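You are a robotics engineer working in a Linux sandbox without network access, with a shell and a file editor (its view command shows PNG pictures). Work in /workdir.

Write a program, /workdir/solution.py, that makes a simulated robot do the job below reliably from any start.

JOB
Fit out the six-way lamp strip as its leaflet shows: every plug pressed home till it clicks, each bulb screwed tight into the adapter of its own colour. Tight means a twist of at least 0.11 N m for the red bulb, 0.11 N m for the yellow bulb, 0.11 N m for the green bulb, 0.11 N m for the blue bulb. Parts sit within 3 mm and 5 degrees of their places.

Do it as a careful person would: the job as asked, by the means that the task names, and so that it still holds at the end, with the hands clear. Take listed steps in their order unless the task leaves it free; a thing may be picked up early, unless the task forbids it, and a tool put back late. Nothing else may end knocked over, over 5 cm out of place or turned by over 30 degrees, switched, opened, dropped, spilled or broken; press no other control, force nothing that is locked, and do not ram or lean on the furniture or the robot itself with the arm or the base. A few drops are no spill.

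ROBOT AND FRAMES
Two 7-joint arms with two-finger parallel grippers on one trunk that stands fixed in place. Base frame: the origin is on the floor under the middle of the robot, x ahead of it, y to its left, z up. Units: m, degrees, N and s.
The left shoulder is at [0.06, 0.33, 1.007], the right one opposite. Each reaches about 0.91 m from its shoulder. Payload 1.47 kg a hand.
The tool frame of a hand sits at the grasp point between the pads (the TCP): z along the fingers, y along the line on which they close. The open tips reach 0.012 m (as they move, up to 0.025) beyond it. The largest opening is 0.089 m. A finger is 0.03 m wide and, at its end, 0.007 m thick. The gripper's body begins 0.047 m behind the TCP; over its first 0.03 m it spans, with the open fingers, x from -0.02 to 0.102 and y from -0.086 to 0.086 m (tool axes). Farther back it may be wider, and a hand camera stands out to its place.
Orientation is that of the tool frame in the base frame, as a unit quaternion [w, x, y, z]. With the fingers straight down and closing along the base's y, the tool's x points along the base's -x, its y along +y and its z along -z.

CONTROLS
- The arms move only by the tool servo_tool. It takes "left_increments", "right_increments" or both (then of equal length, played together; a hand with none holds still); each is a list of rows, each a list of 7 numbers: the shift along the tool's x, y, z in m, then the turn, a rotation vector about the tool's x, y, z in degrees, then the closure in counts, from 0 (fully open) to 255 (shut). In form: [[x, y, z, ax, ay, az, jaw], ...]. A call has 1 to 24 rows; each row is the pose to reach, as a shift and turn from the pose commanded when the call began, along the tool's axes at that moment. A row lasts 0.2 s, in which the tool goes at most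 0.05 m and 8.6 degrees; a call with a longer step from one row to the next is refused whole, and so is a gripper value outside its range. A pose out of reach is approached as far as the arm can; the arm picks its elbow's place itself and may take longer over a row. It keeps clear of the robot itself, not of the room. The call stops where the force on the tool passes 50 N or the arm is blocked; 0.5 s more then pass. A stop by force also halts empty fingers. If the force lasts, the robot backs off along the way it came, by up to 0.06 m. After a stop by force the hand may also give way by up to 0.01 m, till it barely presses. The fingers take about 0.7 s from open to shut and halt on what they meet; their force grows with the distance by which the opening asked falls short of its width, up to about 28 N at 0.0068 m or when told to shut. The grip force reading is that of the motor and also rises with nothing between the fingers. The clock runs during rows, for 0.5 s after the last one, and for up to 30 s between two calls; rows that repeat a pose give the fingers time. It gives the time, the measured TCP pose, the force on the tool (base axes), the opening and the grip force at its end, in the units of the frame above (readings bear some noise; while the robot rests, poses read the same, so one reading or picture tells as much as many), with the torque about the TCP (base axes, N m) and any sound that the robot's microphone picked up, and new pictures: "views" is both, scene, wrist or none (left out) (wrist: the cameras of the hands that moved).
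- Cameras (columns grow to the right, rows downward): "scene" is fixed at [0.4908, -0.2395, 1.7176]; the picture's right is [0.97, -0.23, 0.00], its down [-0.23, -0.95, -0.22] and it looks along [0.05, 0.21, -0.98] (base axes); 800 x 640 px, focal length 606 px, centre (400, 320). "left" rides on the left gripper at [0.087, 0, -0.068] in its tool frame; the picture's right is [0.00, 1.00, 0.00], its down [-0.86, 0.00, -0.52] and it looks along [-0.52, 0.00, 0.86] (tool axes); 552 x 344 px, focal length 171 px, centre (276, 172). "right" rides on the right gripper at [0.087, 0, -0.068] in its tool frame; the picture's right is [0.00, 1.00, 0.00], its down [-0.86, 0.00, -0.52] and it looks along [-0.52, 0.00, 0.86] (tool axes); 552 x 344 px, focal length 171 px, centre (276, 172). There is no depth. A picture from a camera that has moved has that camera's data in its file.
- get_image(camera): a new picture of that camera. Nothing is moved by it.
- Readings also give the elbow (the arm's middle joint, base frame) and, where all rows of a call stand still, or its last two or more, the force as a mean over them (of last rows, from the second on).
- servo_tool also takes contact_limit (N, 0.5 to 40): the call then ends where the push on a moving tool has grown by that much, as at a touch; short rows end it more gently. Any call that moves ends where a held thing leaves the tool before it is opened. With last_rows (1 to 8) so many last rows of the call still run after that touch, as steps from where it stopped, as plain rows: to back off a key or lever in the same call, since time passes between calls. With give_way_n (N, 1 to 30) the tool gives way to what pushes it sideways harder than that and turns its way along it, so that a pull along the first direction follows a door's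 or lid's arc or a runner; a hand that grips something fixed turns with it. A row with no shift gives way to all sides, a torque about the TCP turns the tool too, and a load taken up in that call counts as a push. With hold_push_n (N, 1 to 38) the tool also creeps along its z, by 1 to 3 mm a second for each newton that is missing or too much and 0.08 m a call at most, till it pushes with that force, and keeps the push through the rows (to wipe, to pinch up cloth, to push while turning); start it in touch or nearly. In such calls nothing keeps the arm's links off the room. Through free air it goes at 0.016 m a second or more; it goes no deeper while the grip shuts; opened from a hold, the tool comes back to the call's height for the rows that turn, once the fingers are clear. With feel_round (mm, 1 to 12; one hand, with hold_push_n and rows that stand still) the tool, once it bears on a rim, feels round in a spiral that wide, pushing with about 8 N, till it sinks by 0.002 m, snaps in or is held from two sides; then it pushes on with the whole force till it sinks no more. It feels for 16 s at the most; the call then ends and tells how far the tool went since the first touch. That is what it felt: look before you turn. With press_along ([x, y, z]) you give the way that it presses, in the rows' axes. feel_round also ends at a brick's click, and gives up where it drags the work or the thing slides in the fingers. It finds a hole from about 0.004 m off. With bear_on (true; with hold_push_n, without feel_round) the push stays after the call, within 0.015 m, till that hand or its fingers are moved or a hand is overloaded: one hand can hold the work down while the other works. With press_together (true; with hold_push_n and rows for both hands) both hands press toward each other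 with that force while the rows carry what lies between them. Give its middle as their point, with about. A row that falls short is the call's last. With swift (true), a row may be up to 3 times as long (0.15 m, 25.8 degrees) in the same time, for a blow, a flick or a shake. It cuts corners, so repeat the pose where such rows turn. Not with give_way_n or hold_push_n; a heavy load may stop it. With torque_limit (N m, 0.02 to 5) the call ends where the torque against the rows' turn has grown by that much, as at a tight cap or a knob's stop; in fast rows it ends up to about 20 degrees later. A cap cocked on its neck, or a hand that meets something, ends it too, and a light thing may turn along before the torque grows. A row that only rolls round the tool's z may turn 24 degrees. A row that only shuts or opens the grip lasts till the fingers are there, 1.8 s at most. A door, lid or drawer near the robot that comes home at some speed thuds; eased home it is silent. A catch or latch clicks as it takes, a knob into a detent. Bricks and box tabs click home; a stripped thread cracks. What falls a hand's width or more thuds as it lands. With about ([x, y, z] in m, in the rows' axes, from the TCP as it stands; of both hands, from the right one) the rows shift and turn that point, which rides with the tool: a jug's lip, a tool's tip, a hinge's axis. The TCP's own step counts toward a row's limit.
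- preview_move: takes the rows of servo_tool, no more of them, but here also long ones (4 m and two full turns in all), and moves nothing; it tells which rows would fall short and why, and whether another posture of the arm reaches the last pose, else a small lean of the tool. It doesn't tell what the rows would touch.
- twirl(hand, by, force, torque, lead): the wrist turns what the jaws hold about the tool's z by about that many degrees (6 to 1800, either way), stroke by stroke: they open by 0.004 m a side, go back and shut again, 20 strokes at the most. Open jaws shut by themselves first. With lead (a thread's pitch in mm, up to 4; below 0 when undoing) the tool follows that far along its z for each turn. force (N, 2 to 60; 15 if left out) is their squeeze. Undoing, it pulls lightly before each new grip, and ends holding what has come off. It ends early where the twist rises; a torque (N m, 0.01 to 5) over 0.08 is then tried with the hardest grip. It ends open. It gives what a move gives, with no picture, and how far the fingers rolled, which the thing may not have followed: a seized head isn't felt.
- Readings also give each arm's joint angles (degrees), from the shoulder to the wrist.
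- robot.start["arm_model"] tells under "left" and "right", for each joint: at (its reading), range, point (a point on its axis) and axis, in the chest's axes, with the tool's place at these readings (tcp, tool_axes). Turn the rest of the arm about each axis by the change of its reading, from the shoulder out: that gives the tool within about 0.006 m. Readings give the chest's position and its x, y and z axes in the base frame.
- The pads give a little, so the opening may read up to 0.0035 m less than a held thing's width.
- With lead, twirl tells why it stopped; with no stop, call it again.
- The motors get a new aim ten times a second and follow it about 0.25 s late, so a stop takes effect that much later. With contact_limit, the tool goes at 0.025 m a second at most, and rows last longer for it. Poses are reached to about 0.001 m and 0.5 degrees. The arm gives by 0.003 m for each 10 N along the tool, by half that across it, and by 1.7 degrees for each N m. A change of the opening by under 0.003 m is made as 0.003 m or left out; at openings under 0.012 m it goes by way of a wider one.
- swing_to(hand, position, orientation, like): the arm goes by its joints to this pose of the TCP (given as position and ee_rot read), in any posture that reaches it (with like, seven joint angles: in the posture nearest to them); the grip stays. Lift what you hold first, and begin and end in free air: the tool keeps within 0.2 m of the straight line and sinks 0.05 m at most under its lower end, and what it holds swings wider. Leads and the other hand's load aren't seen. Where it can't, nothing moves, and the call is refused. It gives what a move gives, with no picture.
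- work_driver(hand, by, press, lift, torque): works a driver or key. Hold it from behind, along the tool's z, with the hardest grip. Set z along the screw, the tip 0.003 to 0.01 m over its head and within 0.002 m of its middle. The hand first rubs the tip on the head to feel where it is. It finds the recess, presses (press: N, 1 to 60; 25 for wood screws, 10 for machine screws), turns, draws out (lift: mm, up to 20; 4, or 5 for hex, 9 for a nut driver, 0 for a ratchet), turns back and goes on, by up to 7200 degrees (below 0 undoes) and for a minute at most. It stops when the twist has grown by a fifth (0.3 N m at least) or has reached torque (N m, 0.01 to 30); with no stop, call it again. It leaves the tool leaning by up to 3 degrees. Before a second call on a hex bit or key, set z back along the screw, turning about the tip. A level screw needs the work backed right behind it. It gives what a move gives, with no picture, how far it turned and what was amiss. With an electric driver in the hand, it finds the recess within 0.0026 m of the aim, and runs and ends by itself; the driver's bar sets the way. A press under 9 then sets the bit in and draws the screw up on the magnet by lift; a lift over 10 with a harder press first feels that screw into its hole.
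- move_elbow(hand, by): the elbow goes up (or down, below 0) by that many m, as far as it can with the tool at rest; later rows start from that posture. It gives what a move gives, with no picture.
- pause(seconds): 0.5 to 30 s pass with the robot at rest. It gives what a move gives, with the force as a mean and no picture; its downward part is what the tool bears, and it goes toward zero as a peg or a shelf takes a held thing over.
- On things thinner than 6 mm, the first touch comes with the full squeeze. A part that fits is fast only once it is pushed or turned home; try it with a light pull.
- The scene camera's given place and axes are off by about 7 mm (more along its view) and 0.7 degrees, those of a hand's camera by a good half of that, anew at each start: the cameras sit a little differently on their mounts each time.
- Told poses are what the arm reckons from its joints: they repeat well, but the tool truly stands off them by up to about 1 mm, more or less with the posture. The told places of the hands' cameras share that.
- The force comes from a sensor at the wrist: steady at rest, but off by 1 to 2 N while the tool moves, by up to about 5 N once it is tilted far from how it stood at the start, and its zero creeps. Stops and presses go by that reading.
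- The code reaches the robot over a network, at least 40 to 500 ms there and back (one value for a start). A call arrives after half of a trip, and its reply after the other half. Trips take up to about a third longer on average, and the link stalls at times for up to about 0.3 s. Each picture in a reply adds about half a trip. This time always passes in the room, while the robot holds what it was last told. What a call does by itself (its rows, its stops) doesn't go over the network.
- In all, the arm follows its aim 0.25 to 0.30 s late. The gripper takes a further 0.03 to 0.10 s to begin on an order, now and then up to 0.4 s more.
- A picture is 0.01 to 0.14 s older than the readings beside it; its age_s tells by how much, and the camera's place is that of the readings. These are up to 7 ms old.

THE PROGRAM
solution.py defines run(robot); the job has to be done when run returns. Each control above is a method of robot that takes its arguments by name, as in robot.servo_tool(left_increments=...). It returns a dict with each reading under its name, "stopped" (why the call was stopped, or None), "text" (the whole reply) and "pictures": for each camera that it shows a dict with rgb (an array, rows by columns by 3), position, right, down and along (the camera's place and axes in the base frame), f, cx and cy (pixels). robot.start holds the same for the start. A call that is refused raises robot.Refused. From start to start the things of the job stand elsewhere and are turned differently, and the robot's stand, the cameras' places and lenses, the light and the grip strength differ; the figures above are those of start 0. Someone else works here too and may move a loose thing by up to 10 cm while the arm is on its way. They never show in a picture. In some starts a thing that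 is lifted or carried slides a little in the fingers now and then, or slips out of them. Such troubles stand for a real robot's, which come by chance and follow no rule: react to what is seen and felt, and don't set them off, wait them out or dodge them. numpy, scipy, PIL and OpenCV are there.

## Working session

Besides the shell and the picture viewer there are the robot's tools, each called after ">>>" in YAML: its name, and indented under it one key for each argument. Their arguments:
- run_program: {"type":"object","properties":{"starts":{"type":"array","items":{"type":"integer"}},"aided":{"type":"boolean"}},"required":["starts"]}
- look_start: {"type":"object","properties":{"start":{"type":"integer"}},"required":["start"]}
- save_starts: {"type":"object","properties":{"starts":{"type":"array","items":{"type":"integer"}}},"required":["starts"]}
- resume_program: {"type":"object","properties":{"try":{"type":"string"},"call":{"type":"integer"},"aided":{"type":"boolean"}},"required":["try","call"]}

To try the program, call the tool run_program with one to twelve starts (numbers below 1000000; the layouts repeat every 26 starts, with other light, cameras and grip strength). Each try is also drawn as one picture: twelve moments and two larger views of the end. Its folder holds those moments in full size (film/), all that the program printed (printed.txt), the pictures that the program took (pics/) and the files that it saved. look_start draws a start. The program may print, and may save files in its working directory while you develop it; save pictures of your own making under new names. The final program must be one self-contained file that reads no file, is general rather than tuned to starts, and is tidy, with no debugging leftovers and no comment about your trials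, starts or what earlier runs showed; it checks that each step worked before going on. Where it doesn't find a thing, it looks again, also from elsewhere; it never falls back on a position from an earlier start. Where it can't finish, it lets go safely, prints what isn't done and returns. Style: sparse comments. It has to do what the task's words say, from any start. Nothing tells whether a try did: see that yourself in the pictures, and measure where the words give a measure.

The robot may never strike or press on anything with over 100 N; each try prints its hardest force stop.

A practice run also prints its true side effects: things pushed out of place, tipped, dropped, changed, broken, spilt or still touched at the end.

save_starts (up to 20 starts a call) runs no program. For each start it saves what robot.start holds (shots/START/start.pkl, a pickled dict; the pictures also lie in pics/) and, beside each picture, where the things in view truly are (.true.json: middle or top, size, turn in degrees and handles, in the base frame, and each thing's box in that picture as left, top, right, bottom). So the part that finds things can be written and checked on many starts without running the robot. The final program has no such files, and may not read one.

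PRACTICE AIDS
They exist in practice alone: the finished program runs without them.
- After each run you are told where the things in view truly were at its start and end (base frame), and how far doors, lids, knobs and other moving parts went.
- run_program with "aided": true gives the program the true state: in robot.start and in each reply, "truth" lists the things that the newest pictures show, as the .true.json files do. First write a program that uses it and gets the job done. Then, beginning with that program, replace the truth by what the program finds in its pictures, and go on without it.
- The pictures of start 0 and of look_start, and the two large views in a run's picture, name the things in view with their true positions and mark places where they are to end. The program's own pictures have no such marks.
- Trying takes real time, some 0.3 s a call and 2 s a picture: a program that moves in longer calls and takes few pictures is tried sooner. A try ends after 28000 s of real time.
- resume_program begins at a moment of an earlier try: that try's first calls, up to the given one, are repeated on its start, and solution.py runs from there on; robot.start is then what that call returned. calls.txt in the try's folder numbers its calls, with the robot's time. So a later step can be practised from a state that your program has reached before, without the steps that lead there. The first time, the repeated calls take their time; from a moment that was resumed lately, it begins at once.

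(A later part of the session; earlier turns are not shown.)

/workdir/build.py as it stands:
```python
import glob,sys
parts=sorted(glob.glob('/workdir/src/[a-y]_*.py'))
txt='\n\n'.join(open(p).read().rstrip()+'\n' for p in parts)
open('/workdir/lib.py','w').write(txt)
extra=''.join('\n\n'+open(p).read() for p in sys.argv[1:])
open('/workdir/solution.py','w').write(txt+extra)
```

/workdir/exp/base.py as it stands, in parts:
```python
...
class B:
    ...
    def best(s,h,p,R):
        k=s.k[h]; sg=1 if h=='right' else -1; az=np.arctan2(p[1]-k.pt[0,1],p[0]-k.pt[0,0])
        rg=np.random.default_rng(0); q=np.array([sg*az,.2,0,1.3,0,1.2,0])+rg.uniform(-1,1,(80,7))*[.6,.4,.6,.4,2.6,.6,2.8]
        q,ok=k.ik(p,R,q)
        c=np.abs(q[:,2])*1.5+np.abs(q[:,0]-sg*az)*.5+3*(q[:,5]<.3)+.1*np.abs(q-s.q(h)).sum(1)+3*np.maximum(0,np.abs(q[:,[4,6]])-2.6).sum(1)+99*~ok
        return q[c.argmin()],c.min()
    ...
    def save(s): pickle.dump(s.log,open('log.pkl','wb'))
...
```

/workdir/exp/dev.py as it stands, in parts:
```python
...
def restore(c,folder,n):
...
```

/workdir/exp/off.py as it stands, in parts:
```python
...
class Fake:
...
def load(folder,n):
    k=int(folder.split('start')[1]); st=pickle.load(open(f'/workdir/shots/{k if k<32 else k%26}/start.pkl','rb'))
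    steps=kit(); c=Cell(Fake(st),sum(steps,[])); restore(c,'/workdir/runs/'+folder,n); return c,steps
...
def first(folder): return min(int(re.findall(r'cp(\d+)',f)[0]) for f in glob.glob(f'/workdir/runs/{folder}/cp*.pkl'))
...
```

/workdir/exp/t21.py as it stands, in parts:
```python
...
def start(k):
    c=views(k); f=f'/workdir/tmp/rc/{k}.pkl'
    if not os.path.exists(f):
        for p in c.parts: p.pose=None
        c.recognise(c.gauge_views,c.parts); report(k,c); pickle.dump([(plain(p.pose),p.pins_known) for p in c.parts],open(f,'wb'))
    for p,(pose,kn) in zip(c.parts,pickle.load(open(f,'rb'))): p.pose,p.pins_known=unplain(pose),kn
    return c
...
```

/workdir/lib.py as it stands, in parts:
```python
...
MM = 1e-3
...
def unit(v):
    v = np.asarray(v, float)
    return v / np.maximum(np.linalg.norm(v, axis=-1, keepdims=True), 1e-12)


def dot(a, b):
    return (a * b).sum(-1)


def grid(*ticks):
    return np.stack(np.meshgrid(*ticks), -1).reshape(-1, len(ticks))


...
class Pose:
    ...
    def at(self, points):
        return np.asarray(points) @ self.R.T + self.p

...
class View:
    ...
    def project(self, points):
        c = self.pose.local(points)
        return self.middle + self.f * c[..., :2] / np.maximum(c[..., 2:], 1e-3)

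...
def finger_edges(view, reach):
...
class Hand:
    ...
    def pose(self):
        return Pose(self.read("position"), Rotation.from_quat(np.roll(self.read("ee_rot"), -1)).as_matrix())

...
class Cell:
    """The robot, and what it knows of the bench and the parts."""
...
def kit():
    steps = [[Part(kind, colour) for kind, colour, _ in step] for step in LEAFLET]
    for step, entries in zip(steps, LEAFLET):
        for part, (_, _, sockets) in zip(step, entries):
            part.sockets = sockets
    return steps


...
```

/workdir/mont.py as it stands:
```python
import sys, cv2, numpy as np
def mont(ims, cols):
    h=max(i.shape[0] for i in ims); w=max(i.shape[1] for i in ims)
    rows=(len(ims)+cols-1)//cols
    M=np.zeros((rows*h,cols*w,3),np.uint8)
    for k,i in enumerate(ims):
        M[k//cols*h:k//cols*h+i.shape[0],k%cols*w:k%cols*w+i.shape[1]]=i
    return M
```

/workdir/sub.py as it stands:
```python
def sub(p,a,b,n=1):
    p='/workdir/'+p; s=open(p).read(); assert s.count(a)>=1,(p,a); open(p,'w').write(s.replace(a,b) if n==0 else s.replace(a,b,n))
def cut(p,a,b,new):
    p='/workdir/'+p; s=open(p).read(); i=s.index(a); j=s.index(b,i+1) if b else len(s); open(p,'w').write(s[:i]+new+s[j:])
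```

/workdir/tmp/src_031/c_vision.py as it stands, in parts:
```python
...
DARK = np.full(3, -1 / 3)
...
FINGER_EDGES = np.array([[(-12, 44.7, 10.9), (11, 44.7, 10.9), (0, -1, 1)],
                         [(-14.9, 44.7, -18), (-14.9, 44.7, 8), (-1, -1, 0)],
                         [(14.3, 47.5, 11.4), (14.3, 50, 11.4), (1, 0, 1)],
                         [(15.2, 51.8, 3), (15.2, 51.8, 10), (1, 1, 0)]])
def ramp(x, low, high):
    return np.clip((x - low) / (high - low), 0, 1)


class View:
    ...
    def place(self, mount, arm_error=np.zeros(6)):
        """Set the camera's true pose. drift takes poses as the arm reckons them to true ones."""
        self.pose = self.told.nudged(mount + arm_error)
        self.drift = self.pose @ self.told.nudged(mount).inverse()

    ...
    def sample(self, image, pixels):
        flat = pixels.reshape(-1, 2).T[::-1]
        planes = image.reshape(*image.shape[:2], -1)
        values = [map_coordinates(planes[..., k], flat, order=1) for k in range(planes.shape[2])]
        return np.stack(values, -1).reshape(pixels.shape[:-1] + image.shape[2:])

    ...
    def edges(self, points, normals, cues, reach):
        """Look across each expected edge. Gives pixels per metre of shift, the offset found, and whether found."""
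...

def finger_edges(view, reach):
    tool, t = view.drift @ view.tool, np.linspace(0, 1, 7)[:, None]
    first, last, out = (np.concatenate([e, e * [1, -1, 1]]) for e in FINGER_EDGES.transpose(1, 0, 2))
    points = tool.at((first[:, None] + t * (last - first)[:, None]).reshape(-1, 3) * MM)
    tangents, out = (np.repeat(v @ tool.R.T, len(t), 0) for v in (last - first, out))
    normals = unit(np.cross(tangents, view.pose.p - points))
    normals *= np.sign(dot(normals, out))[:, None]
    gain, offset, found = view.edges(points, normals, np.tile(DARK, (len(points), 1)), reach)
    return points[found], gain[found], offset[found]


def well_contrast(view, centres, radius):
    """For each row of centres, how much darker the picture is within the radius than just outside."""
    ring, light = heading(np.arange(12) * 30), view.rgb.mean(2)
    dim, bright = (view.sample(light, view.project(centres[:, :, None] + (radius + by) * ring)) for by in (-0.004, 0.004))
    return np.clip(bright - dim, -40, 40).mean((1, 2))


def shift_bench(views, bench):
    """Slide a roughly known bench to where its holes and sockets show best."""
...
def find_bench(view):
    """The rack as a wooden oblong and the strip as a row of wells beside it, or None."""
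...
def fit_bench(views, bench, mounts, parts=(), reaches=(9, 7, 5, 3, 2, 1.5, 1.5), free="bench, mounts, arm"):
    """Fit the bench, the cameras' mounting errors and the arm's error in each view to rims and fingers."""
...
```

```bash
cd /workdir && cat exp/t38.py exp/off.py exp/dev.py; cat lg.sh lf.sh
```

```text
from off import *
def gl(f):
    st=pickle.load(open('/workdir/shots/0/start.pkl','rb')); c=Cell(Fake(st),sum(kit(),[])); restore(c,'/workdir/runs/'+f,first(f)); return c
if __name__=='__main__':
  ims=[]
  for f in sys.argv[1:]:
    c=gl(f)
    for v in c.gauge_views[1:3]:
        im=cv2.resize(np.uint8(np.clip(v.rgb,0,255))[170:300,176:376],None,fx=4,fy=4,interpolation=cv2.INTER_CUBIC)
        pts,g,o=finger_edges(v,2); print(len(pts),np.round(o,1))
        for q in v.project(pts): cv2.circle(im,tuple(np.rint((q+.5-[176,170])*4).astype(int).tolist()),1,(255,0,255),-1)
        ims.append(im)
  Image.fromarray(mont(ims,2)).save('/workdir/tmp/a.png')
import sys,json,pickle,time,os; sys.path.insert(0,'/workdir')
exec(open('/workdir/lib.py').read()); exec(open('/workdir/exp/dev.py').read())
from PIL import Image
from mont import mont
class Fake:
    Refused=KeyError
    def __init__(s,st): s.start=st
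def load(folder,n):
    k=int(folder.split('start')[1]); st=pickle.load(open(f'/workdir/shots/{k if k<32 else k%26}/start.pkl','rb'))
    steps=kit(); c=Cell(Fake(st),sum(steps,[])); restore(c,'/workdir/runs/'+folder,n); return c,steps
def show(pl): return f'{pl.hand.name[0]} c{pl.cost:.1f} sl{slant(pl)} ro{np.degrees(np.arcsin(pl.tool.R[2,1])):.0f} op{pl.opening*1e3:.0f}' if pl else 'NONE'
def pics(folder):
    f=open(f'/workdir/runs/{folder}/pics.pkl','rb'); out=[]
    while True:
        try: out.append(pickle.load(f))
        except EOFError: return out
_st=pickle.load(open('/workdir/shots/0/start.pkl','rb')); LENS=Hand(Fake(_st),'left',_st).lens
def rec(r):
    S=unplain(r['state']); v=View(r['pic'],r['cam'],S['mounts'][r['cam']],LENS.inverse() if r['cam']!='scene' else None,r['gap'])
    parts=[p.moved(x[0]) for p,x in zip(sum(kit(),[]),S['parts']) if x[0]]; L=None
    if v.tool:
        fit_bench([v],S['bench'],S['mounts'],parts,reaches=(4,3,2,1.5,1.5),free='arm')
        L=S['hands'][r['cam']=='right'][2]; L=L and Part(*L)
    return v,S,parts,L
import glob,re
SETUP={k:(f'028_start{k}' if os.path.exists(f'/workdir/runs/028_start{k}') else f'027_start{k}' if 7<=k<=18 else f'024_start{k}') for k in range(26)}
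def first(folder): return min(int(re.findall(r'cp(\d+)',f)[0]) for f in glob.glob(f'/workdir/runs/{folder}/cp*.pkl'))
def setup(k): return load(SETUP[k],first(SETUP[k]))
def truth(k):
    d=json.load(open(f'/workdir/shots/{k}/pics/000_scene.true.json')); return d if isinstance(d,list) else d.get('things',d)
import pickle,time,os
np.set_printoptions(precision=1,suppress=True,linewidth=250)
class Proxy:
    def __init__(s,r,n=0): s.r=r; s.n=n; s.start=r.start; s.Refused=r.Refused; s.t=0; s.truth=None; s.log=open('log.txt','w'); s.pics=open('pics.pkl','wb')
    def __getattr__(s,k):
        def f(**a):
            try: o=getattr(s.r,k)(**a)
            except s.r.Refused as e: say('REFUSED',k,a.get('hand'),np.rint(a.get('like',[])).astype(int),np.array(a.get('position',[]))*1e3,str(e)[:20]); raise
            s.n+=1
            if k=='get_image': s.truth=o.get('truth'); s.pic=o['pictures'][a['camera']]; return o
            s.t=o['t']; h=a.get('hand') or [x for x in a if 'incr' in x][0].split('_')[0]
            ex=[l[:170].replace('the commanded pose is now the measured one','').replace('the force on the tool changed by as much as was asked','force') for l in o['text'].split('\n') if not l.startswith(('t:','left','right','chest'))]
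            opt={x:v for x,v in a.items() if x in('contact_limit','hold_push_n','torque_limit','feel_round','swift')}
            print('    ',s.n,o['t'],h[0],k[:5],len(a.get(h+'_increments',[])),*opt.items(),np.array(o[h+'_position'])*1e3,'g',round(o[h+'_finger_gap']*1e3,1),'F',o[h+'_force'],'T',o[h+'_wrist_torque'],np.rint(o[h+'_joint angles']).astype(int) if k=='swing_to' else '',*ex,file=s.log,flush=True)
            return o
        return f
PX=None
def say(*a):
    if PX: print(PX.n,round(PX.t),*a,file=PX.log,flush=True)
def tname(p): return 'dome night light' if p.kind=='night light' else f'{p.colour} bulb'+' adapter'*(p.kind=='adapter')
def err(p,pose=None):
    pose=pose or p.pose; m=pose.at(EZ*(p.shape.top+p.shape.foot)/2); T=[t for t in (PX.truth or []) if t['name']==tname(p)]
    s=f'{p.name} {m*1e3} tilt {angle_between(pose.z,EZ):.0f}'
    if not T: return s
    t=min(T,key=lambda t:np.linalg.norm(m-t['centre']))
    return s+f' ERR {(m-t["centre"])*1e3} tilt {t["tilt"]} yaw {t["yaw"]} pins {bearing(pose.R[:,0]):.0f}/{np.degrees(np.arcsin(pose.R[2,0])):.0f}'
def hook(owner,name,before=None,after=None):
    f=getattr(owner,name) if owner else globals()[name]
    def g(*a,**k):
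        if before: before(*a,**k)
        t=time.process_time()
        try: r=f(*a,**k)
        except Setback as e:
            if not hasattr(e,'told'): e.told=1; say('SETBACK',e)
            raise
        if after: after(r,time.process_time()-t,*a,**k)
        return r
    setattr(owner,name,g) if owner else globals().__setitem__(name,g)
def state(c): return dict(bench=c.bench,mounts=c.mounts,parts=[(p.pose,p.tries,p in c.fitted) for p in c.parts],gauged=[v.camera for v in c.gauge_views],hands=[(h.aim,h.jaw,h.load and (h.load.kind,h.load.colour,h.load.pose),h.parked,h.lens) for h in c.hands],flags=[(p.inspected,p.pins_known,p.rests) for p in c.parts],held=[h.part and c.parts.index(h.part) for h in c.hands])
def plain(x):
    if isinstance(x,Pose): return {'P':(x.p,x.R)}
    if isinstance(x,Bench): return {'B':(plain(x.rack),plain(x.strip))}
    if isinstance(x,dict): return {k:plain(v) for k,v in x.items()}
    if isinstance(x,(list,tuple)): return [plain(v) for v in x]
    return x
def unplain(x):
    if isinstance(x,dict): return Pose(*x['P']) if 'P' in x else Bench(*map(unplain,x['B'])) if 'B' in x else {k:unplain(v) for k,v in x.items()}
    return [unplain(v) for v in x] if isinstance(x,list) else x
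def keep(c,v): pickle.dump(dict(n=PX.n,pic=PX.pic,cam=v.camera,gap=v.gap,truth=PX.truth,state=plain(state(c))),PX.pics); PX.pics.flush()
def checkpoint(c,*a,**k):
    pickle.dump((plain(state(c)),c.readings|{'pictures':{}},[{k:plain(x) for k,x in v.__dict__.items() if k not in('screens','masks')}|{'rgb':v.rgb.astype(np.float16)} for v in c.gauge_views] if not os.path.exists('g%d'%len(c.gauge_views)) else None),open(f'cp{PX.n}.pkl','wb')); open('g%d'%len(c.gauge_views),'a').write(f'{PX.n} '); say('== checkpoint')
def restore(c,folder,n):
    st,rd,gv=pickle.load(open(f'{folder}/cp{n}.pkl','rb')); st=unplain(st)
    gv=gv or pickle.load(open(f'{folder}/cp%s.pkl'%open(f'{folder}/g%d'%len(st['gauged'])).read().split()[0],'rb'))[2]
    c.bench,c.mounts=st['bench'],st['mounts']; c.readings.update(rd)
    for d in gv:
        v=View.__new__(View); v.__dict__.update(unplain(d)); v.rgb=v.rgb.astype(np.float32); v.masks={}; v.glare=np.float32(getattr(v,'glare',0*v.rgb[...,0])); v.screens=gripper_boxes(v.tool,v.gap,False) if v.tool else []; c.gauge_views.append(v)
    for p,(pose,tries,f) in zip(c.parts,st['parts']):
        p.pose,p.tries=pose,tries
        if f: c.fitted.append(p)
    for p,f in zip(c.parts,st.get('flags',[])): p.inspected,p.pins_known,p.rests=f
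    for h,(aim,jaw,load,parked,lens) in zip(c.hands,st['hands']): h.aim,h.jaw,h.load,h.parked,h.lens=aim,jaw,load and Part(*load),parked,lens
    for h,k in zip(c.hands,st.get('held',[None,None])): h.part=None if k is None else c.parts[k]
def slant(pl): z=pl.tool.R.T@pl.part.pose.z; return round(np.degrees(np.arctan2(z[0],-z[2])))
def hold(pl): l=pl.part.moved(pl.tool.inverse()@pl.part.pose); return ('END' if l.endwise else f'sl{slant(pl)} d{(tip_reach(2*l.shape.radius)-l.centre[2])*1e3:.0f}')+f' op{pl.opening*1e3:.0f}'
def install():
    hook(Cell,'look',after=lambda v,t,c,h:(keep(c,v),say(' look',v.matches,'drift',(v.drift.at(v.tool.at([0,0,.06]))-v.tool.at([0,0,.06]))*1e3)))
    hook(Cell,'overview',after=lambda v,t,c:keep(c,v))
    hook(Cell,'gauge',after=lambda r,t,c,h:t>.05 and say('gauge',h.name,c.bench.rack.p*1e3,round(bearing(c.bench.rack.R[:,0]),2),c.bench.rack.local(c.bench.strip.p)*1e3,c.mounts[h.name]*1e3,[v.matches for v in c.gauge_views],f'{t:.1f}s'))
    hook(Cell,'recognise',after=lambda r,t,c,v,w,*a:[say('  found',err(p) if p.pose else p.name+' MISSING') for p in w]+[say(f'  {t:.1f}s')])
    hook(Cell,'review',after=lambda r,t,c,p:say(' review',err(p)))
    hook(Cell,'inspect',after=lambda r,t,c,h,p,q:say(' inspect',err(p)))
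    hook(Cell,'go'); hook(Cell,'survey')
    hook(None,'next_move',after=lambda r,t,c,p,a:say('plan',(r[1].__name__ if r[1] else 'screw'),r[0].goal.sweep,r[0].part.name,r[0].hand.name,'cost %.2f'%r[0].cost,'slant',slant(r[0]),'roll %.0f'%np.degrees(np.arcsin(r[0].tool.R[2,1])),'open %.0f'%(r[0].opening*1e3),f'{t:.1f}s'))
    hook(None,'check_load',after=lambda v,t,c,h:say(' load',h.load.centre*1e3,h.load.pose.z*57.3,err(h.load,v@c.views[-1].tool@h.load.pose)))
    hook(None,'lower',after=lambda r,t,*a:say(' lower -> %.1f'%(r*1e3)))
    hook(None,'advance',before=checkpoint)
    hook(None,'pick',before=lambda c,p:say('NOTE pick',p.part.name,p.hand.name,'cost %.2f'%p.cost,hold(p),'->%.0f'%(p.goal.depth*1e3)))
    hook(None,'boxed_in',after=lambda r,t,c:say('NOTE boxed',[p.name for p in r],f'{t:.0f}s'))
    hook(None,'recover',before=checkpoint)
    hook(Turner,'tighten',after=lambda r,t,s:say(' tighten',r,'%.3f'%s.twist()))
    hook(Turner,'run_down',after=lambda r,t,s,p:say(' run_down',r,'%.3f'%s.twist()))
    hook(None,'screw_in',after=lambda r,t,c,p:say('NOTE screwed',p.part.name,round(p.part.turned),'sw',p.goal.sweep,'sl',SL[0],(p.part.pose.p-c.adapter(p.part).mouth(720).p)*1e3),before=lambda c,p:SL.__setitem__(0,slant(p)))
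    hook(Turner,'release',after=lambda r,t,s:say(' NOTE bore %.3f'%r if r>.1 else ' bore %.3f'%r,'at %.0f'%s.angle))
SL=[0]
real_run=run
def run(robot):
    global PX
    install()
    if RESUME:
        robot.start['pictures']=pickle.load(open('/workdir/shots/0/start.pkl','rb'))['pictures']
        st,rd,_=pickle.load(open('/workdir/runs/%s/cp%d.pkl'%RESUME,'rb')); robot.start.update({k:v for k,v in rd.items() if k not in robot.start})
        PX=Proxy(robot,RESUME[1]); steps=kit(); cell=Cell(PX,sum(steps,[])); restore(cell,'/workdir/runs/'+RESUME[0],RESUME[1]); ONWARD(cell,steps)
    else:
        PX=Proxy(robot); FROM_START(PX)
RESUME=None; FROM_START=real_run; ONWARD=work
#!/bin/bash
# terse log: plans, setbacks, odd calls
for d in "$@"; do echo "## $d"; grep -E "plan |SETBACK|REFUSED|MISSING|heard|NOTE" $d/log.txt | sed -E 's/\[[^]]*\] g/g/; s/ T \[[^]]*\]//; s/cost /c/; s/slant /sl/; s/roll /ro/; s/open /op/' | cut -c1-150 | awk '{k=$3 $4 $5 $6 $7; if(k!=l||$3!="plan")print; l=k}'; done
#!/bin/bash
# full log from call $2 (to $3)
sed -E 's/the commanded pose.*//; s/stopped in row/STOP/; s/ \((left|right) hand\)//; s/the torque grew by the amount asked/torque/; s/\(.(contact_limit|hold_push_n|torque_limit|feel_round)., ([0-9.]+)\)/\1=\2/g; s/contact_limit/cl/; s/hold_push_n/push/; s/torque_limit/tl/; s/^ +//; s/, /,/g; s/  +/ /g' runs/$1/log.txt | awk -v a=${2:-0} -v b=${3:-99999} '$1>=a && $1<=b' | cut -c1-${W:-170}
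```

```bash
cd /workdir && export PYTHONPATH=$PYTHONPATH:exp OMP_NUM_THREADS=1 && python3 build.py exp/dev.py && python3 exp/t38.py 035_start69 035_start68 && grep -h gauge runs/03[45]*/log.txt | awk '{print}' | cut -c1-200 | head -50
```

```text
32 [-0.2  0.7 -0.1  0.   0.1 -2.  -1.6 -1.8 -1.9 -1.7 -1.8  0.  -0.1 -0.2 -0.1 -0.1 -0.   0.  -0.4 -0.5 -0.3 -0.2 -0.2 -0.2 -0.3  0.4  0.1  0.  -0.2 -0.   0.9  1.7]
22 [-0.6 -0.  -0.  -0.1 -0.2  0.3 -0.3 -1.8 -1.9 -1.9 -1.7 -1.5 -1.9  0.  -0.1 -0.   0.1  0.2  0.2  0.2  0.4 -0.2]
56 [-0.1 -0.2 -0.2 -0.1  0.   0.1  0.1  0.3  0.5  0.   0.  -0.2  0.3 -0.2 -0.2 -0.   0.   0.1  0.1  0.  -0.1  0.1  0.2  0.3 -0.   0.  -0.  -0.2 -0.2  0.7  0.2  0.2  0.1 -0.1  0.1 -0.   0.1  0.1 -0.1 -0.2 -0.1 -0.1 -0.1 -0.1 -0.2 -0.2 -0.2 -0.2 -0.2
  0.1  0.1 -0.1 -0.2 -0.2 -0.2 -0.4]
28 [-0.  -0.1 -0.2 -0.1  0.  -0.1  0.1 -0.2 -0.1 -0.2 -0.  -0.1  0.1 -0.   0.3  0.6  0.7  0.6  0.4  0.2 -0.   0.1  0.3  0.2 -0.  -0.2 -0.2 -0.4]
12 19 gauge left [470.1   3.7 754.1] -45.05 [  0.1 180.   25. ] [-1.9 -0.1 -5.9  0.2 -3.  -9.1] [313, 232, 240] 0.8s
58 133 gauge right [470.7   3.4 754.3] -44.96 [ -0.1 180.   25.1] [ 5.5  3.8  3.4  5.4 -6.7  3. ] [278, 200, 232, 153, 203] 0.7s
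10 17 gauge left [470.5   2.5 754.4] -45.17 [  0. 180.  25.] [ 0.6  1.8  4.5 -1.4  4.1  7.1] [294, 244, 253] 0.8s
70 147 gauge right [470.7   3.3 754.1] -45.11 [ -0.  179.9  25. ] [ 3.2 -0.8 -0.6 -5.5  1.   5.8] [254, 215, 210, 120, 188] 0.6s
11 19 gauge left [506.5  39.4 756.1] -44.9 [ -0.1 180.   25. ] [-3.3  2.  -8.  -6.7  4.7  7.1] [317, 256, 260] 0.7s
36 101 gauge right [506.   38.8 755.3] -45.0 [ -0.1 180.1  25. ] [ -1.    2.3  -0.5   0.7   2.6 -10.6] [315, 249, 262, 151, 227] 0.6s
11 18 gauge right [470.6 -67.3 754. ] -45.01 [ -0. 180.  25.] [ 1.7  2.8  5.6 -7.2 -4.  -0.8] [322, 159, 269] 0.7s
305 580 gauge left [470.2 -67.1 754.6] -45.05 [ -0.  179.9  25. ] [-1.5 -1.6 -2.  -2.6  2.8  1.5] [148, 78, 125, 144, 141] 0.7s
10 19 gauge right [469.6   4.2 753.7] -44.94 [  0.  180.2  25. ] [-3.3  2.   3.9 -0.5 -0.2  6.7] [309, 157, 242] 0.7s
17 58 gauge left [470.4   4.1 754.1] -44.93 [ -0.  180.1  25.1] [ 2.1  0.3  7.   0.9 -7.9 -2.2] [307, 157, 236, 229, 235] 0.7s
11 16 gauge right [ 505.4 -102.6  754.3] -44.96 [  0.  180.1  25. ] [-0.9 -0.7 -1.1  3.4  6.1  3.9] [322, 166, 270] 0.7s
431 843 gauge left [ 505.6 -102.7  754.1] -45.07 [  0. 180.  25.] [ 1.1 -2.5  2.   6.  10.1  1.6] [155, 85, 127, 145, 144] 0.7s
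11 20 gauge right [505.6 -31.7 754.2] -45.17 [  0.1 180.1  25.1] [-3.6  2.  -6.2 -1.7  8.8 -5.5] [313, 268, 200] 0.7s
116 257 gauge left [505.6 -31.8 753.9] -45.2 [  0.1 180.   25.1] [-2.7  0.1 -6.5  4.   0.6 -0.8] [224, 191, 145, 162, 178] 0.6s
11 18 gauge right [ 541.  -137.7  753.8] -44.95 [ -0.  180.3  25.1] [ 1.4 -2.4 -0.2  2.9 -2.6 -6.8] [318, 157, 257] 0.7s
59 162 gauge left [ 540.4 -137.8  754. ] -44.98 [ -0.1 180.   25. ] [-1.6 -1.2 -0.8  6.6  0.   5.4] [284, 146, 231, 224, 228] 0.6s
11 18 gauge left [506.4  39.5 755.9] -44.94 [ -0.1 180.   25. ] [-3.3  2.  -7.9 -6.7  4.7  7.5] [317, 254, 262] 0.7s
95 210 gauge right [505.8  39.2 755.2] -45.01 [ -0. 180.  25.] [ -0.9   2.3  -0.4   0.6   2.  -10.1] [316, 244, 262, 156, 225] 0.6s
10 18 gauge right [469.7   3.9 753.4] -44.95 [  0.  180.2  25.1] [-3.4  2.   3.9 -0.4  0.   6.5] [309, 156, 241] 0.6s
21 65 gauge left [470.6   4.  754. ] -44.91 [ -0.  180.1  25. ] [ 2.1  0.2  7.1  0.6 -7.6 -2.4] [307, 156, 237, 229, 236] 0.6s
12 17 gauge right [504.5 -30.8 754.1] -44.89 [  0.  180.1  25.1] [-1.3 -1.6  4.1 -1.5  0.4  4.4] [315, 160, 257] 0.7s
120 235 gauge left [504.9 -31.7 753.8] -44.91 [  0.1 180.   25.1] [ -3.8  -3.5 -10.8  -0.3  -2.8  -2.7] [291, 132, 259, 259, 235] 0.5s
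12 20 gauge left [469.4   3.1 754.1] -45.11 [ -0.  180.   24.9] [ 3.1 -0.1 -4.8 -1.7 -0.3  0.7] [332, 251, 254] 0.7s
19 48 gauge right [470.8   3.  757.5] -45.09 [  0.2 180.2  25.1] [ 0.6 -1.8  9.6  4.8 -5.5 -4.3] [333, 32, 61, 157, 260] 0.5s
10 16 gauge right [485.5 -29.6 753.5] -90.06 [ -0.1 180.1  25. ] [-2.7  0.7  3.2 -0.4  0.1  9.7] [304, 201, 257] 0.6s
138 262 gauge left [485.1 -29.6 753.6] -90.03 [ -0.1 180.1  25. ] [-1.  -3.5 -3.5 -4.2 -1.8 10.1] [239, 156, 196, 191, 182] 0.5s
10 16 gauge right [ 335.3 -430.2  754. ] -90.06 [  0.  180.1  25.1] [-3.3 -1.7  4.3 -3.3  3.8 -3. ] [312, 224, 205] 0.7s
36 96 gauge left [ 335.3 -430.4  754.1] -89.99 [ -0. 180.  25.] [-1.3  4.4  3.2  0.9 -4.2  2. ] [292, 218, 197, 165, 256] 0.5s
11 18 gauge right [502.9 -36.5 747. ] -45.09 [  0.1 180.   25. ] [-2.7 -1.2  4.1  3.5  4.8  1.8] [315, 254, 187] 0.7s
11 18 gauge right [471.1   2.8 754.2] -45.03 [ -0.1 180.1  25.1] [-1.1  2.  -2.1  5.4 -9.2 -4.4] [294, 160, 199] 0.6s
167 346 gauge left [470.3   2.7 753.9] -45.06 [ -0.1 180.1  25.1] [-2.3  0.  -1.5 -0.6  1.   1.1] [184, 92, 117, 137, 153] 0.5s
12 19 gauge right [505.  -31.8 752.5] -45.07 [  0.1 180.1  25. ] [-0.6 -1.2  1.8 -1.3  5.1  2.6] [294, 138, 215] 0.7s
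128 278 gauge left [505.2 -31.6 753.3] -44.98 [  0. 180.  25.] [ 0.1  0.2 12.9  4.9 -3.3  1.9] [203, 102, 142, 182, 178] 0.6s
10 16 gauge right [ 335.3 -279.3  754.3] -90.02 [ -0.  180.1  25. ] [ 2.2 -0.2 -0.5  0.3 -0.5 -6.4] [315, 257, 184] 0.6s
17 50 gauge left [ 335.3 -279.3  754. ] -90.04 [ -0.1 180.   25. ] [ 1.2 -5.2 -3.8  3.2  7.5  1.3] [315, 260, 184, 260, 212] 0.5s
11 18 gauge left [469.6   2.8 751.9] -45.05 [ -0. 180.  25.] [ 3.9 -4.2  2.   4.2 -1.3  1.1] [308, 250, 241] 0.7s
88 206 gauge right [469.9   3.6 752.3] -45.08 [ -0.  180.   25.1] [ 0.3 -0.1 -1.9 -0.3 -3.7 -9.2] [260, 219, 192, 112, 194] 0.6s
11 18 gauge left [505.5  38.3 753.2] -44.91 [  0.  180.1  25.1] [ 1.4 -0.1  2.2  5.6 -1.5 -4.9] [319, 238, 228] 0.8s
102 219 gauge right [505.6  38.9 753.7] -44.96 [ -0.  180.1  25.1] [ 0.6 -5.4  5.  -0.9  3.1  3.6] [276, 192, 201, 139, 189] 0.6s
```

View /workdir/tmp/a.png

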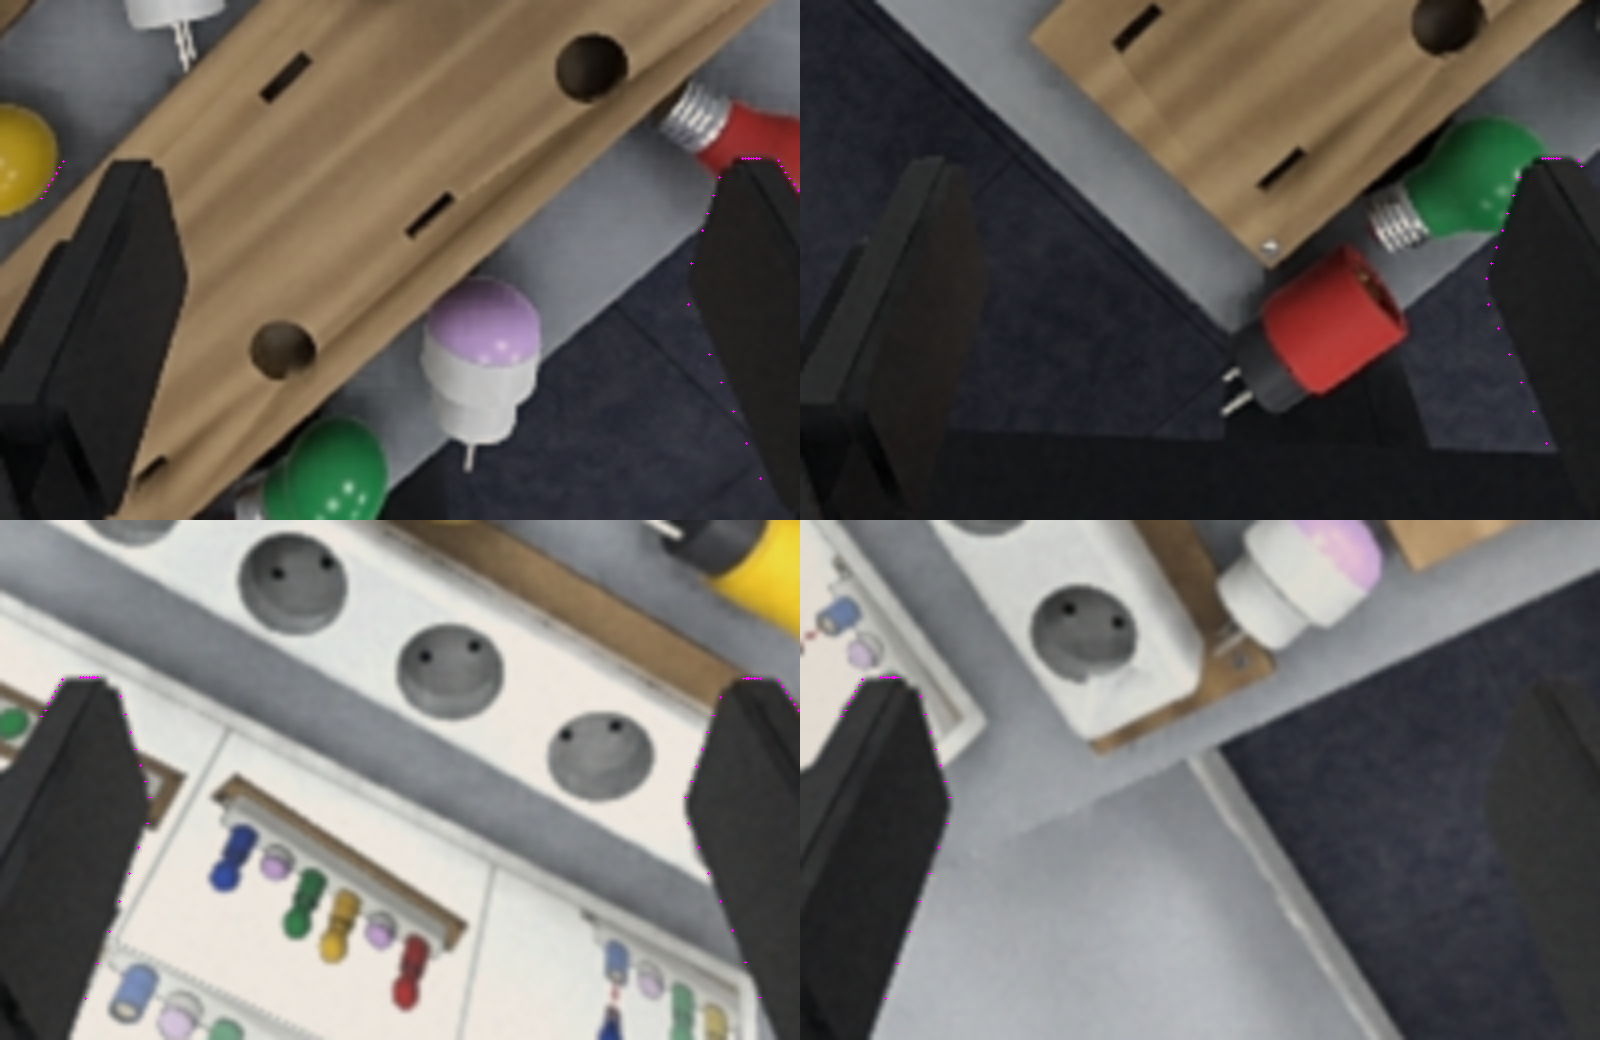

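```bash
cd /workdir && export PYTHONPATH=$PYTHONPATH:exp OMP_NUM_THREADS=1 && grep  gauge runs/035*/log.txt | cut -c1-40,70-200 | head -0; cat > exp/t38.py <<'E'
from off import *
def gl(f,last=False):
    st=pickle.load(open('/workdir/shots/0/start.pkl','rb')); c=Cell(Fake(st),sum(kit(),[]))
    n=max(int(re.findall(r'cp(\d+)',x)[0]) for x in glob.glob(f'/workdir/runs/{f}/cp*.pkl')) if last else first(f)
    restore(c,'/workdir/runs/'+f,n); return c
if __name__=='__main__':
  ims=[]
  for f in sys.argv[1:]:
    c=gl(f,True)
    for v in c.gauge_views[1:5]:
        im=cv2.resize(np.uint8(np.clip(v.rgb,0,255))[180:290,166:386],None,fx=2.2,fy=2.2,interpolation=cv2.INTER_CUBIC)
        pts,g,o=finger_edges(v,2); print(f,v.camera,len(pts),(np.abs(o)<.7).sum(),np.round(np.abs(o).mean(),2))
        for q in v.project(pts): cv2.circle(im,tuple(np.rint((q+.5-[166,180])*2.2).astype(int).tolist()),0,(255,0,255),-1)
        ims.append(im)
  Image.fromarray(mont(ims,4)).save('/workdir/tmp/a.png')
E
python3 exp/t38.py 035_start65 035_start73 035_start76; grep gauge runs/035_start{65,73,76}/log.txt
```

```text
035_start65 left 56 56 0.13
035_start65 left 55 55 0.13
035_start65 right 14 10 0.51
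035_start65 right 19 11 0.55
035_start73 right 47 44 0.27
035_start73 right 55 54 0.19
035_start73 left 56 56 0.16
035_start73 left 56 56 0.14
035_start76 left 56 55 0.22
035_start76 left 55 54 0.21
035_start76 right 55 55 0.17
035_start76 right 56 56 0.16
runs/035_start65/log.txt:12 20 gauge left [469.4   3.1 754.1] -45.11 [ -0.  180.   24.9] [ 3.1 -0.1 -4.8 -1.7 -0.3  0.7] [332, 251, 254] 0.7s
runs/035_start65/log.txt:19 48 gauge right [470.8   3.  757.5] -45.09 [  0.2 180.2  25.1] [ 0.6 -1.8  9.6  4.8 -5.5 -4.3] [333, 32, 61, 157, 260] 0.5s
runs/035_start73/log.txt:12 19 gauge right [505.  -31.8 752.5] -45.07 [  0.1 180.1  25. ] [-0.6 -1.2  1.8 -1.3  5.1  2.6] [294, 138, 215] 0.7s
runs/035_start73/log.txt:128 278 gauge left [505.2 -31.6 753.3] -44.98 [  0. 180.  25.] [ 0.1  0.2 12.9  4.9 -3.3  1.9] [203, 102, 142, 182, 178] 0.6s
runs/035_start76/log.txt:11 18 gauge left [469.6   2.8 751.9] -45.05 [ -0. 180.  25.] [ 3.9 -4.2  2.   4.2 -1.3  1.1] [308, 250, 241] 0.7s
runs/035_start76/log.txt:88 206 gauge right [469.9   3.6 752.3] -45.08 [ -0.  180.   25.1] [ 0.3 -0.1 -1.9 -0.3 -3.7 -9.2] [260, 219, 192, 112, 194] 0.6s
```

View /workdir/tmp/a.png

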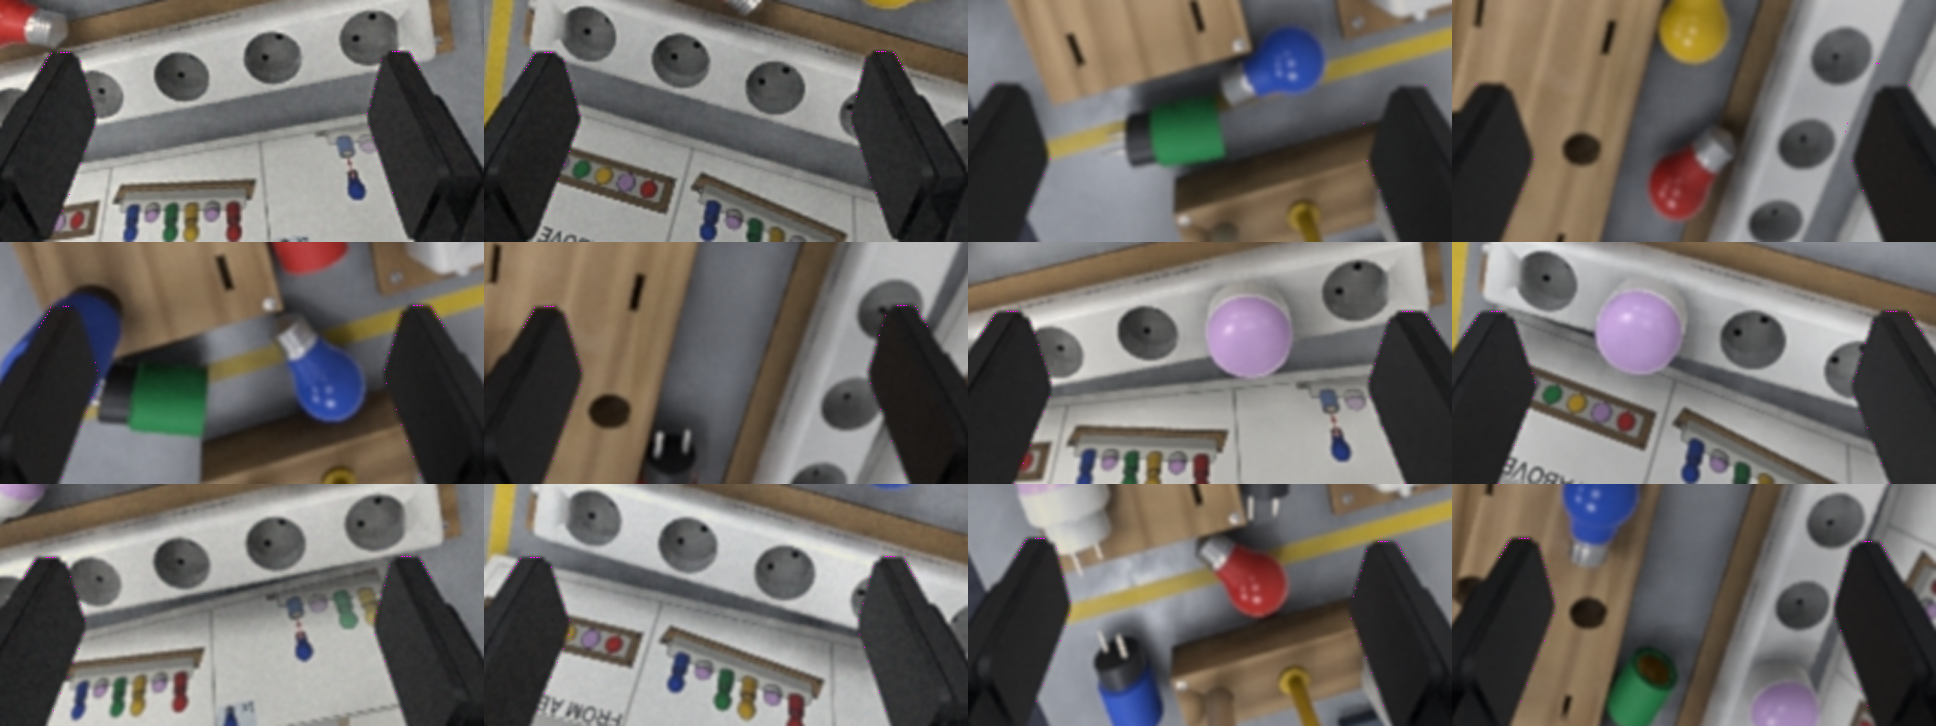

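```bash
cd /workdir && export PYTHONPATH=$PYTHONPATH:exp OMP_NUM_THREADS=1 && cp -r src tmp/src_035 && python3 - <<'E'
from sub import *
cut('src/c_vision.py','def finger_edges(view, reach):','def well_contrast(','''def finger_outline(view):
    """Points on the two fingers' edges, one finger after the other, and the way out of them."""
    tool, t = view.drift @ view.tool, np.linspace(0, 1, 7)[:, None]
    first, last, out = (np.concatenate([e, e * [1, -1, 1]]) for e in FINGER_EDGES.transpose(1, 0, 2))
    points = tool.at((first[:, None] + t * (last - first)[:, None]).reshape(-1, 3) * MM)
    tangents, out = (np.repeat(v @ tool.R.T, len(t), 0) for v in (last - first, out))
    normals = unit(np.cross(tangents, view.pose.p - points))
    return points, normals * np.sign(dot(normals, out))[:, None]


def finger_edges(view, reach):
    points, normals = finger_outline(view)
    gain, offset, found = view.edges(points, normals, np.tile(DARK, (len(points), 1)), reach)
    view.finger_matches = (found & (np.abs(offset) < 0.7)).reshape(2, -1).mean(1)
    return points[found], gain[found], offset[found]


def seek_fingers(views):
    """The camera's shift on its mount, roughly: where the fingers show best."""
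    across = np.arange(-15, 15.1, 1.25) * MM
    shifts, score = grid(across, across, np.arange(-22, 22.1, 2) * MM), 0
    for view in views:
        view.place(np.zeros(6))
        points, normals = finger_outline(view)
        spots, light = points - (shifts @ view.pose.R.T)[:, None], view.rgb.max(2)
        dim, bright = (view.sample(light, view.project(spots + by * normals)) for by in (-1.5 * MM, 1.5 * MM))
        score += (np.clip(bright - dim, -20, 20) - 20 * ramp(dim, 70, 110)).mean(1)
    return np.r_[shifts[score.argmax()], 0, 0, 0]


''')
E
grep -n "def well_contrast" -B4 src/c_vision.py | head; python3 build.py exp/dev.py; cat > exp/t39.py <<'E'
from t38 import *
import sys
fs=sorted(os.path.basename(f) for p in sys.argv[1:] for f in glob.glob('/workdir/runs/'+p))
for f in fs:
    try: c=gl(f,True)
    except Exception as e: continue
    G=c.gauge_views
    if G[0].camera!='scene': continue
    G[0].place(np.zeros(6)); b0=find_bench(G[0]); out=f+' '
    for views in (G[1:3],G[3:5]):
        if not views: continue
        cam=views[0].camera; t=time.time(); m=seek_fingers(views); t=time.time()-t
        for v in views: v.place(m)
        b=shift_bench(views,b0)
        b,ms=fit_bench(views,b,{cam:m},reaches=(9,7,5,3,2,1.5))
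        out+=f'| {cam[0]} {m[:3]*1e3} -> {ms[cam][:3]*1e3} d{(ms[cam]-c.mounts[cam])[:3]*1e3} z {b.rack.p[2]*1e3:.1f} fm {np.max([v.finger_matches for v in views],0).min():.2f} '
    print(out.replace('  ',' '),flush=True)
E
python3 exp/t39.py '035*' '034*'
```

```text
168-        score += (np.clip(bright - dim, -20, 20) - 20 * ramp(dim, 70, 110)).mean(1)
169-    return np.r_[shifts[score.argmax()], 0, 0, 0]
170-
171-
172:def well_contrast(view, centres, radius):
034_start52 | l [-1.2 -1.2 -6. ] -> [-1.8 -0. -5.9] d[0.1 0.1 0. ] z 754.0 fm 1.00 | r [3.8 3.8 4. ] -> [5.3 3.8 3.4] d[-0.2 -0.1 -0. ] z 754.5 fm 1.00 
034_start54 | l [0. 1.2 4. ] -> [0.7 1.8 4.5] d[ 0.2 0.1 -0.1] z 754.5 fm 1.00 | r [3.8 0. 0. ] -> [ 2.8 -0.6 -0.6] d[-0.3 0.1 -0. ] z 753.7 fm 1.00 
034_start56 | l [-3.8 2.5 -8. ] -> [-3.2 2. -8. ] d[-0.1 -0.2 -0.1] z 756.1 fm 1.00 | r [ 0.  1.2 -2. ] -> [-0.4 2. -0.2] d[ 0.6 -0.3 0.3] z 754.1 fm 0.96 
034_start58 | r [1.2 3.8 4. ] -> [1.7 2.8 5.6] d[-0.1 -0.2 0.2] z 754.0 fm 0.96 | l [-1.2 -2.5 -2. ] -> [-1.4 -1.4 -2.2] d[ 0.1 0.2 -0.2] z 755.4 fm 0.79 
034_start60 | r [-3.8 1.2 2. ] -> [-3.3 2.  3.9] d[ 0.2 0.1 -0. ] z 753.7 fm 0.96 | l [ 1.2 -1.2 8. ] -> [2.1 0.2 7. ] d[-0. -0.1 -0. ] z 754.4 fm 1.00 
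034_start62 | r [ 0. -1.2 2. ] -> [-0.9 -0.7 -1.1] d[-0.1 0.1 -0.1] z 754.4 fm 0.96 | l [ 2.5 -3.8 2. ] -> [ 1.3 -2.5 2.1] d[ 0.1 -0.  0.1] z 753.9 fm 1.00 
034_start64 | r [-2.5 2.5 -8. ] -> [-3.6 2. -6.2] d[ 0.  0. -0.1] z 754.1 fm 1.00 | l [-2.5 0. -8. ] -> [-2.7 0.1 -6.5] d[0. 0. 0.] z 753.9 fm 0.68 
034_start72 | r [ 1.2 -2.5 0. ] -> [ 1.5 -2.4 -0.2] d[-0.2 -0.  0. ] z 753.6 fm 0.96 | l [-2.5 -1.2 0. ] -> [-1.6 -1.2 -0.9] d[ 0.1 -0. -0. ] z 754.1 fm 1.00 
035_start56 | l [-3.8 2.5 -8. ] -> [-3.2 2. -7.9] d[ 0. -0.1 -0.1] z 755.9 fm 1.00 | r [0. 1.2 0. ] -> [-0.4 2.1 -0.2] d[ 0.5 -0.1 0.2] z 754.1 fm 0.96 
035_start60 | r [-3.8 1.2 2. ] -> [-3.4 2.  3.9] d[ 0.4 0.1 -0. ] z 753.4 fm 1.00 | l [ 1.2 -1.2 8. ] -> [2.1 0.1 7. ] d[-0. -0.1 -0. ] z 754.4 fm 1.00 
035_start63 | r [-1.2 -1.2 6. ] -> [-1.3 -1.6 4.1] d[-0.2 0.2 -0.2] z 754.1 fm 0.96 | l [ -3.8 -3.8 -12. ] -> [ -3.8 -3.2 -10.9] d[-0.1 0.2 -0. ] z 753.5 fm 0.89 
035_start65 | l [ 2.5 0. -6. ] -> [ 3.1 -0.2 -4.8] d[ 0.7 0.2 -0. ] z 754.2 fm 1.00 | r [ 1.2 -5. 14. ] -> [ 0.2 -4.2 13. ] d[-0.4 -2.4 3.4] z 754.0 fm 1.00 
035_start67 | r [-3.8 1.2 4. ] -> [-2.8 0.7 3.2] d[-0.1 -0.1 0.1] z 753.6 fm 1.00 | l [-1.2 -3.8 -2. ] -> [-1.1 -3.3 -3.6] d[-0.1 0.2 -0.1] z 753.7 fm 1.00 
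035_start68 | r [-2.5 -2.5 4. ] -> [-3.3 -1.6 4.3] d[ 0.1 0. -0. ] z 754.1 fm 1.00 | l [-1.2 3.8 2. ] -> [-1.4 4.3 3.2] d[-0.1 -0.  0. ] z 754.0 fm 0.93 
035_start69 | r [-6.2 -5. -4. ] -> [-6.6 -2.9 -3.6] d[-3.8 -1.7 -7.7] z 754.4 fm 0.96 
035_start71 | r [-2.5 1.2 -2. ] -> [-1.1 1.9 -2.1] d[-0.3 -0.2 0.1] z 754.3 fm 1.00 | l [-1.2 0. -2. ] -> [-2.3 0.2 -1.6] d[-0.1 0.2 -0.1] z 753.9 fm 0.89 
035_start73 | r [ 0. -1.2 2. ] -> [-0.5 -1.2 1.8] d[ 0.3 -0.1 0.2] z 752.5 fm 0.96 | l [ 0. -1.2 12. ] -> [ 0.  0.2 12.8] d[-0. -0.1 -0. ] z 753.8 fm 1.00 
035_start75 | r [ 2.5 0. -2. ] -> [ 2.2 -0.2 -0.5] d[-0.  0. -0.1] z 754.5 fm 1.00 | l [ 1.2 -6.2 -2. ] -> [ 1.2 -5.2 -3.7] d[-0. -0.  0.1] z 753.6 fm 0.96 
035_start76 | l [ 3.8 -6.2 2. ] -> [ 3.9 -4.2 2. ] d[-0.  0.2 -0. ] z 752.0 fm 1.00 | r [ 0. 0. -2.] -> [-0.3 0. -2.1] d[-0.6 0.2 -0.1] z 753.0 fm 1.00 
035_start77 | l [ 1.2 -1.2 4. ] -> [ 1.4 -0.1 2.2] d[-0.  0.1 0.1] z 753.3 fm 1.00 | r [ 1.2 -6.2 6. ] -> [ 0.3 -5.3 4.8] d[-0.2 0.1 -0.2] z 754.4 fm 0.96 
```

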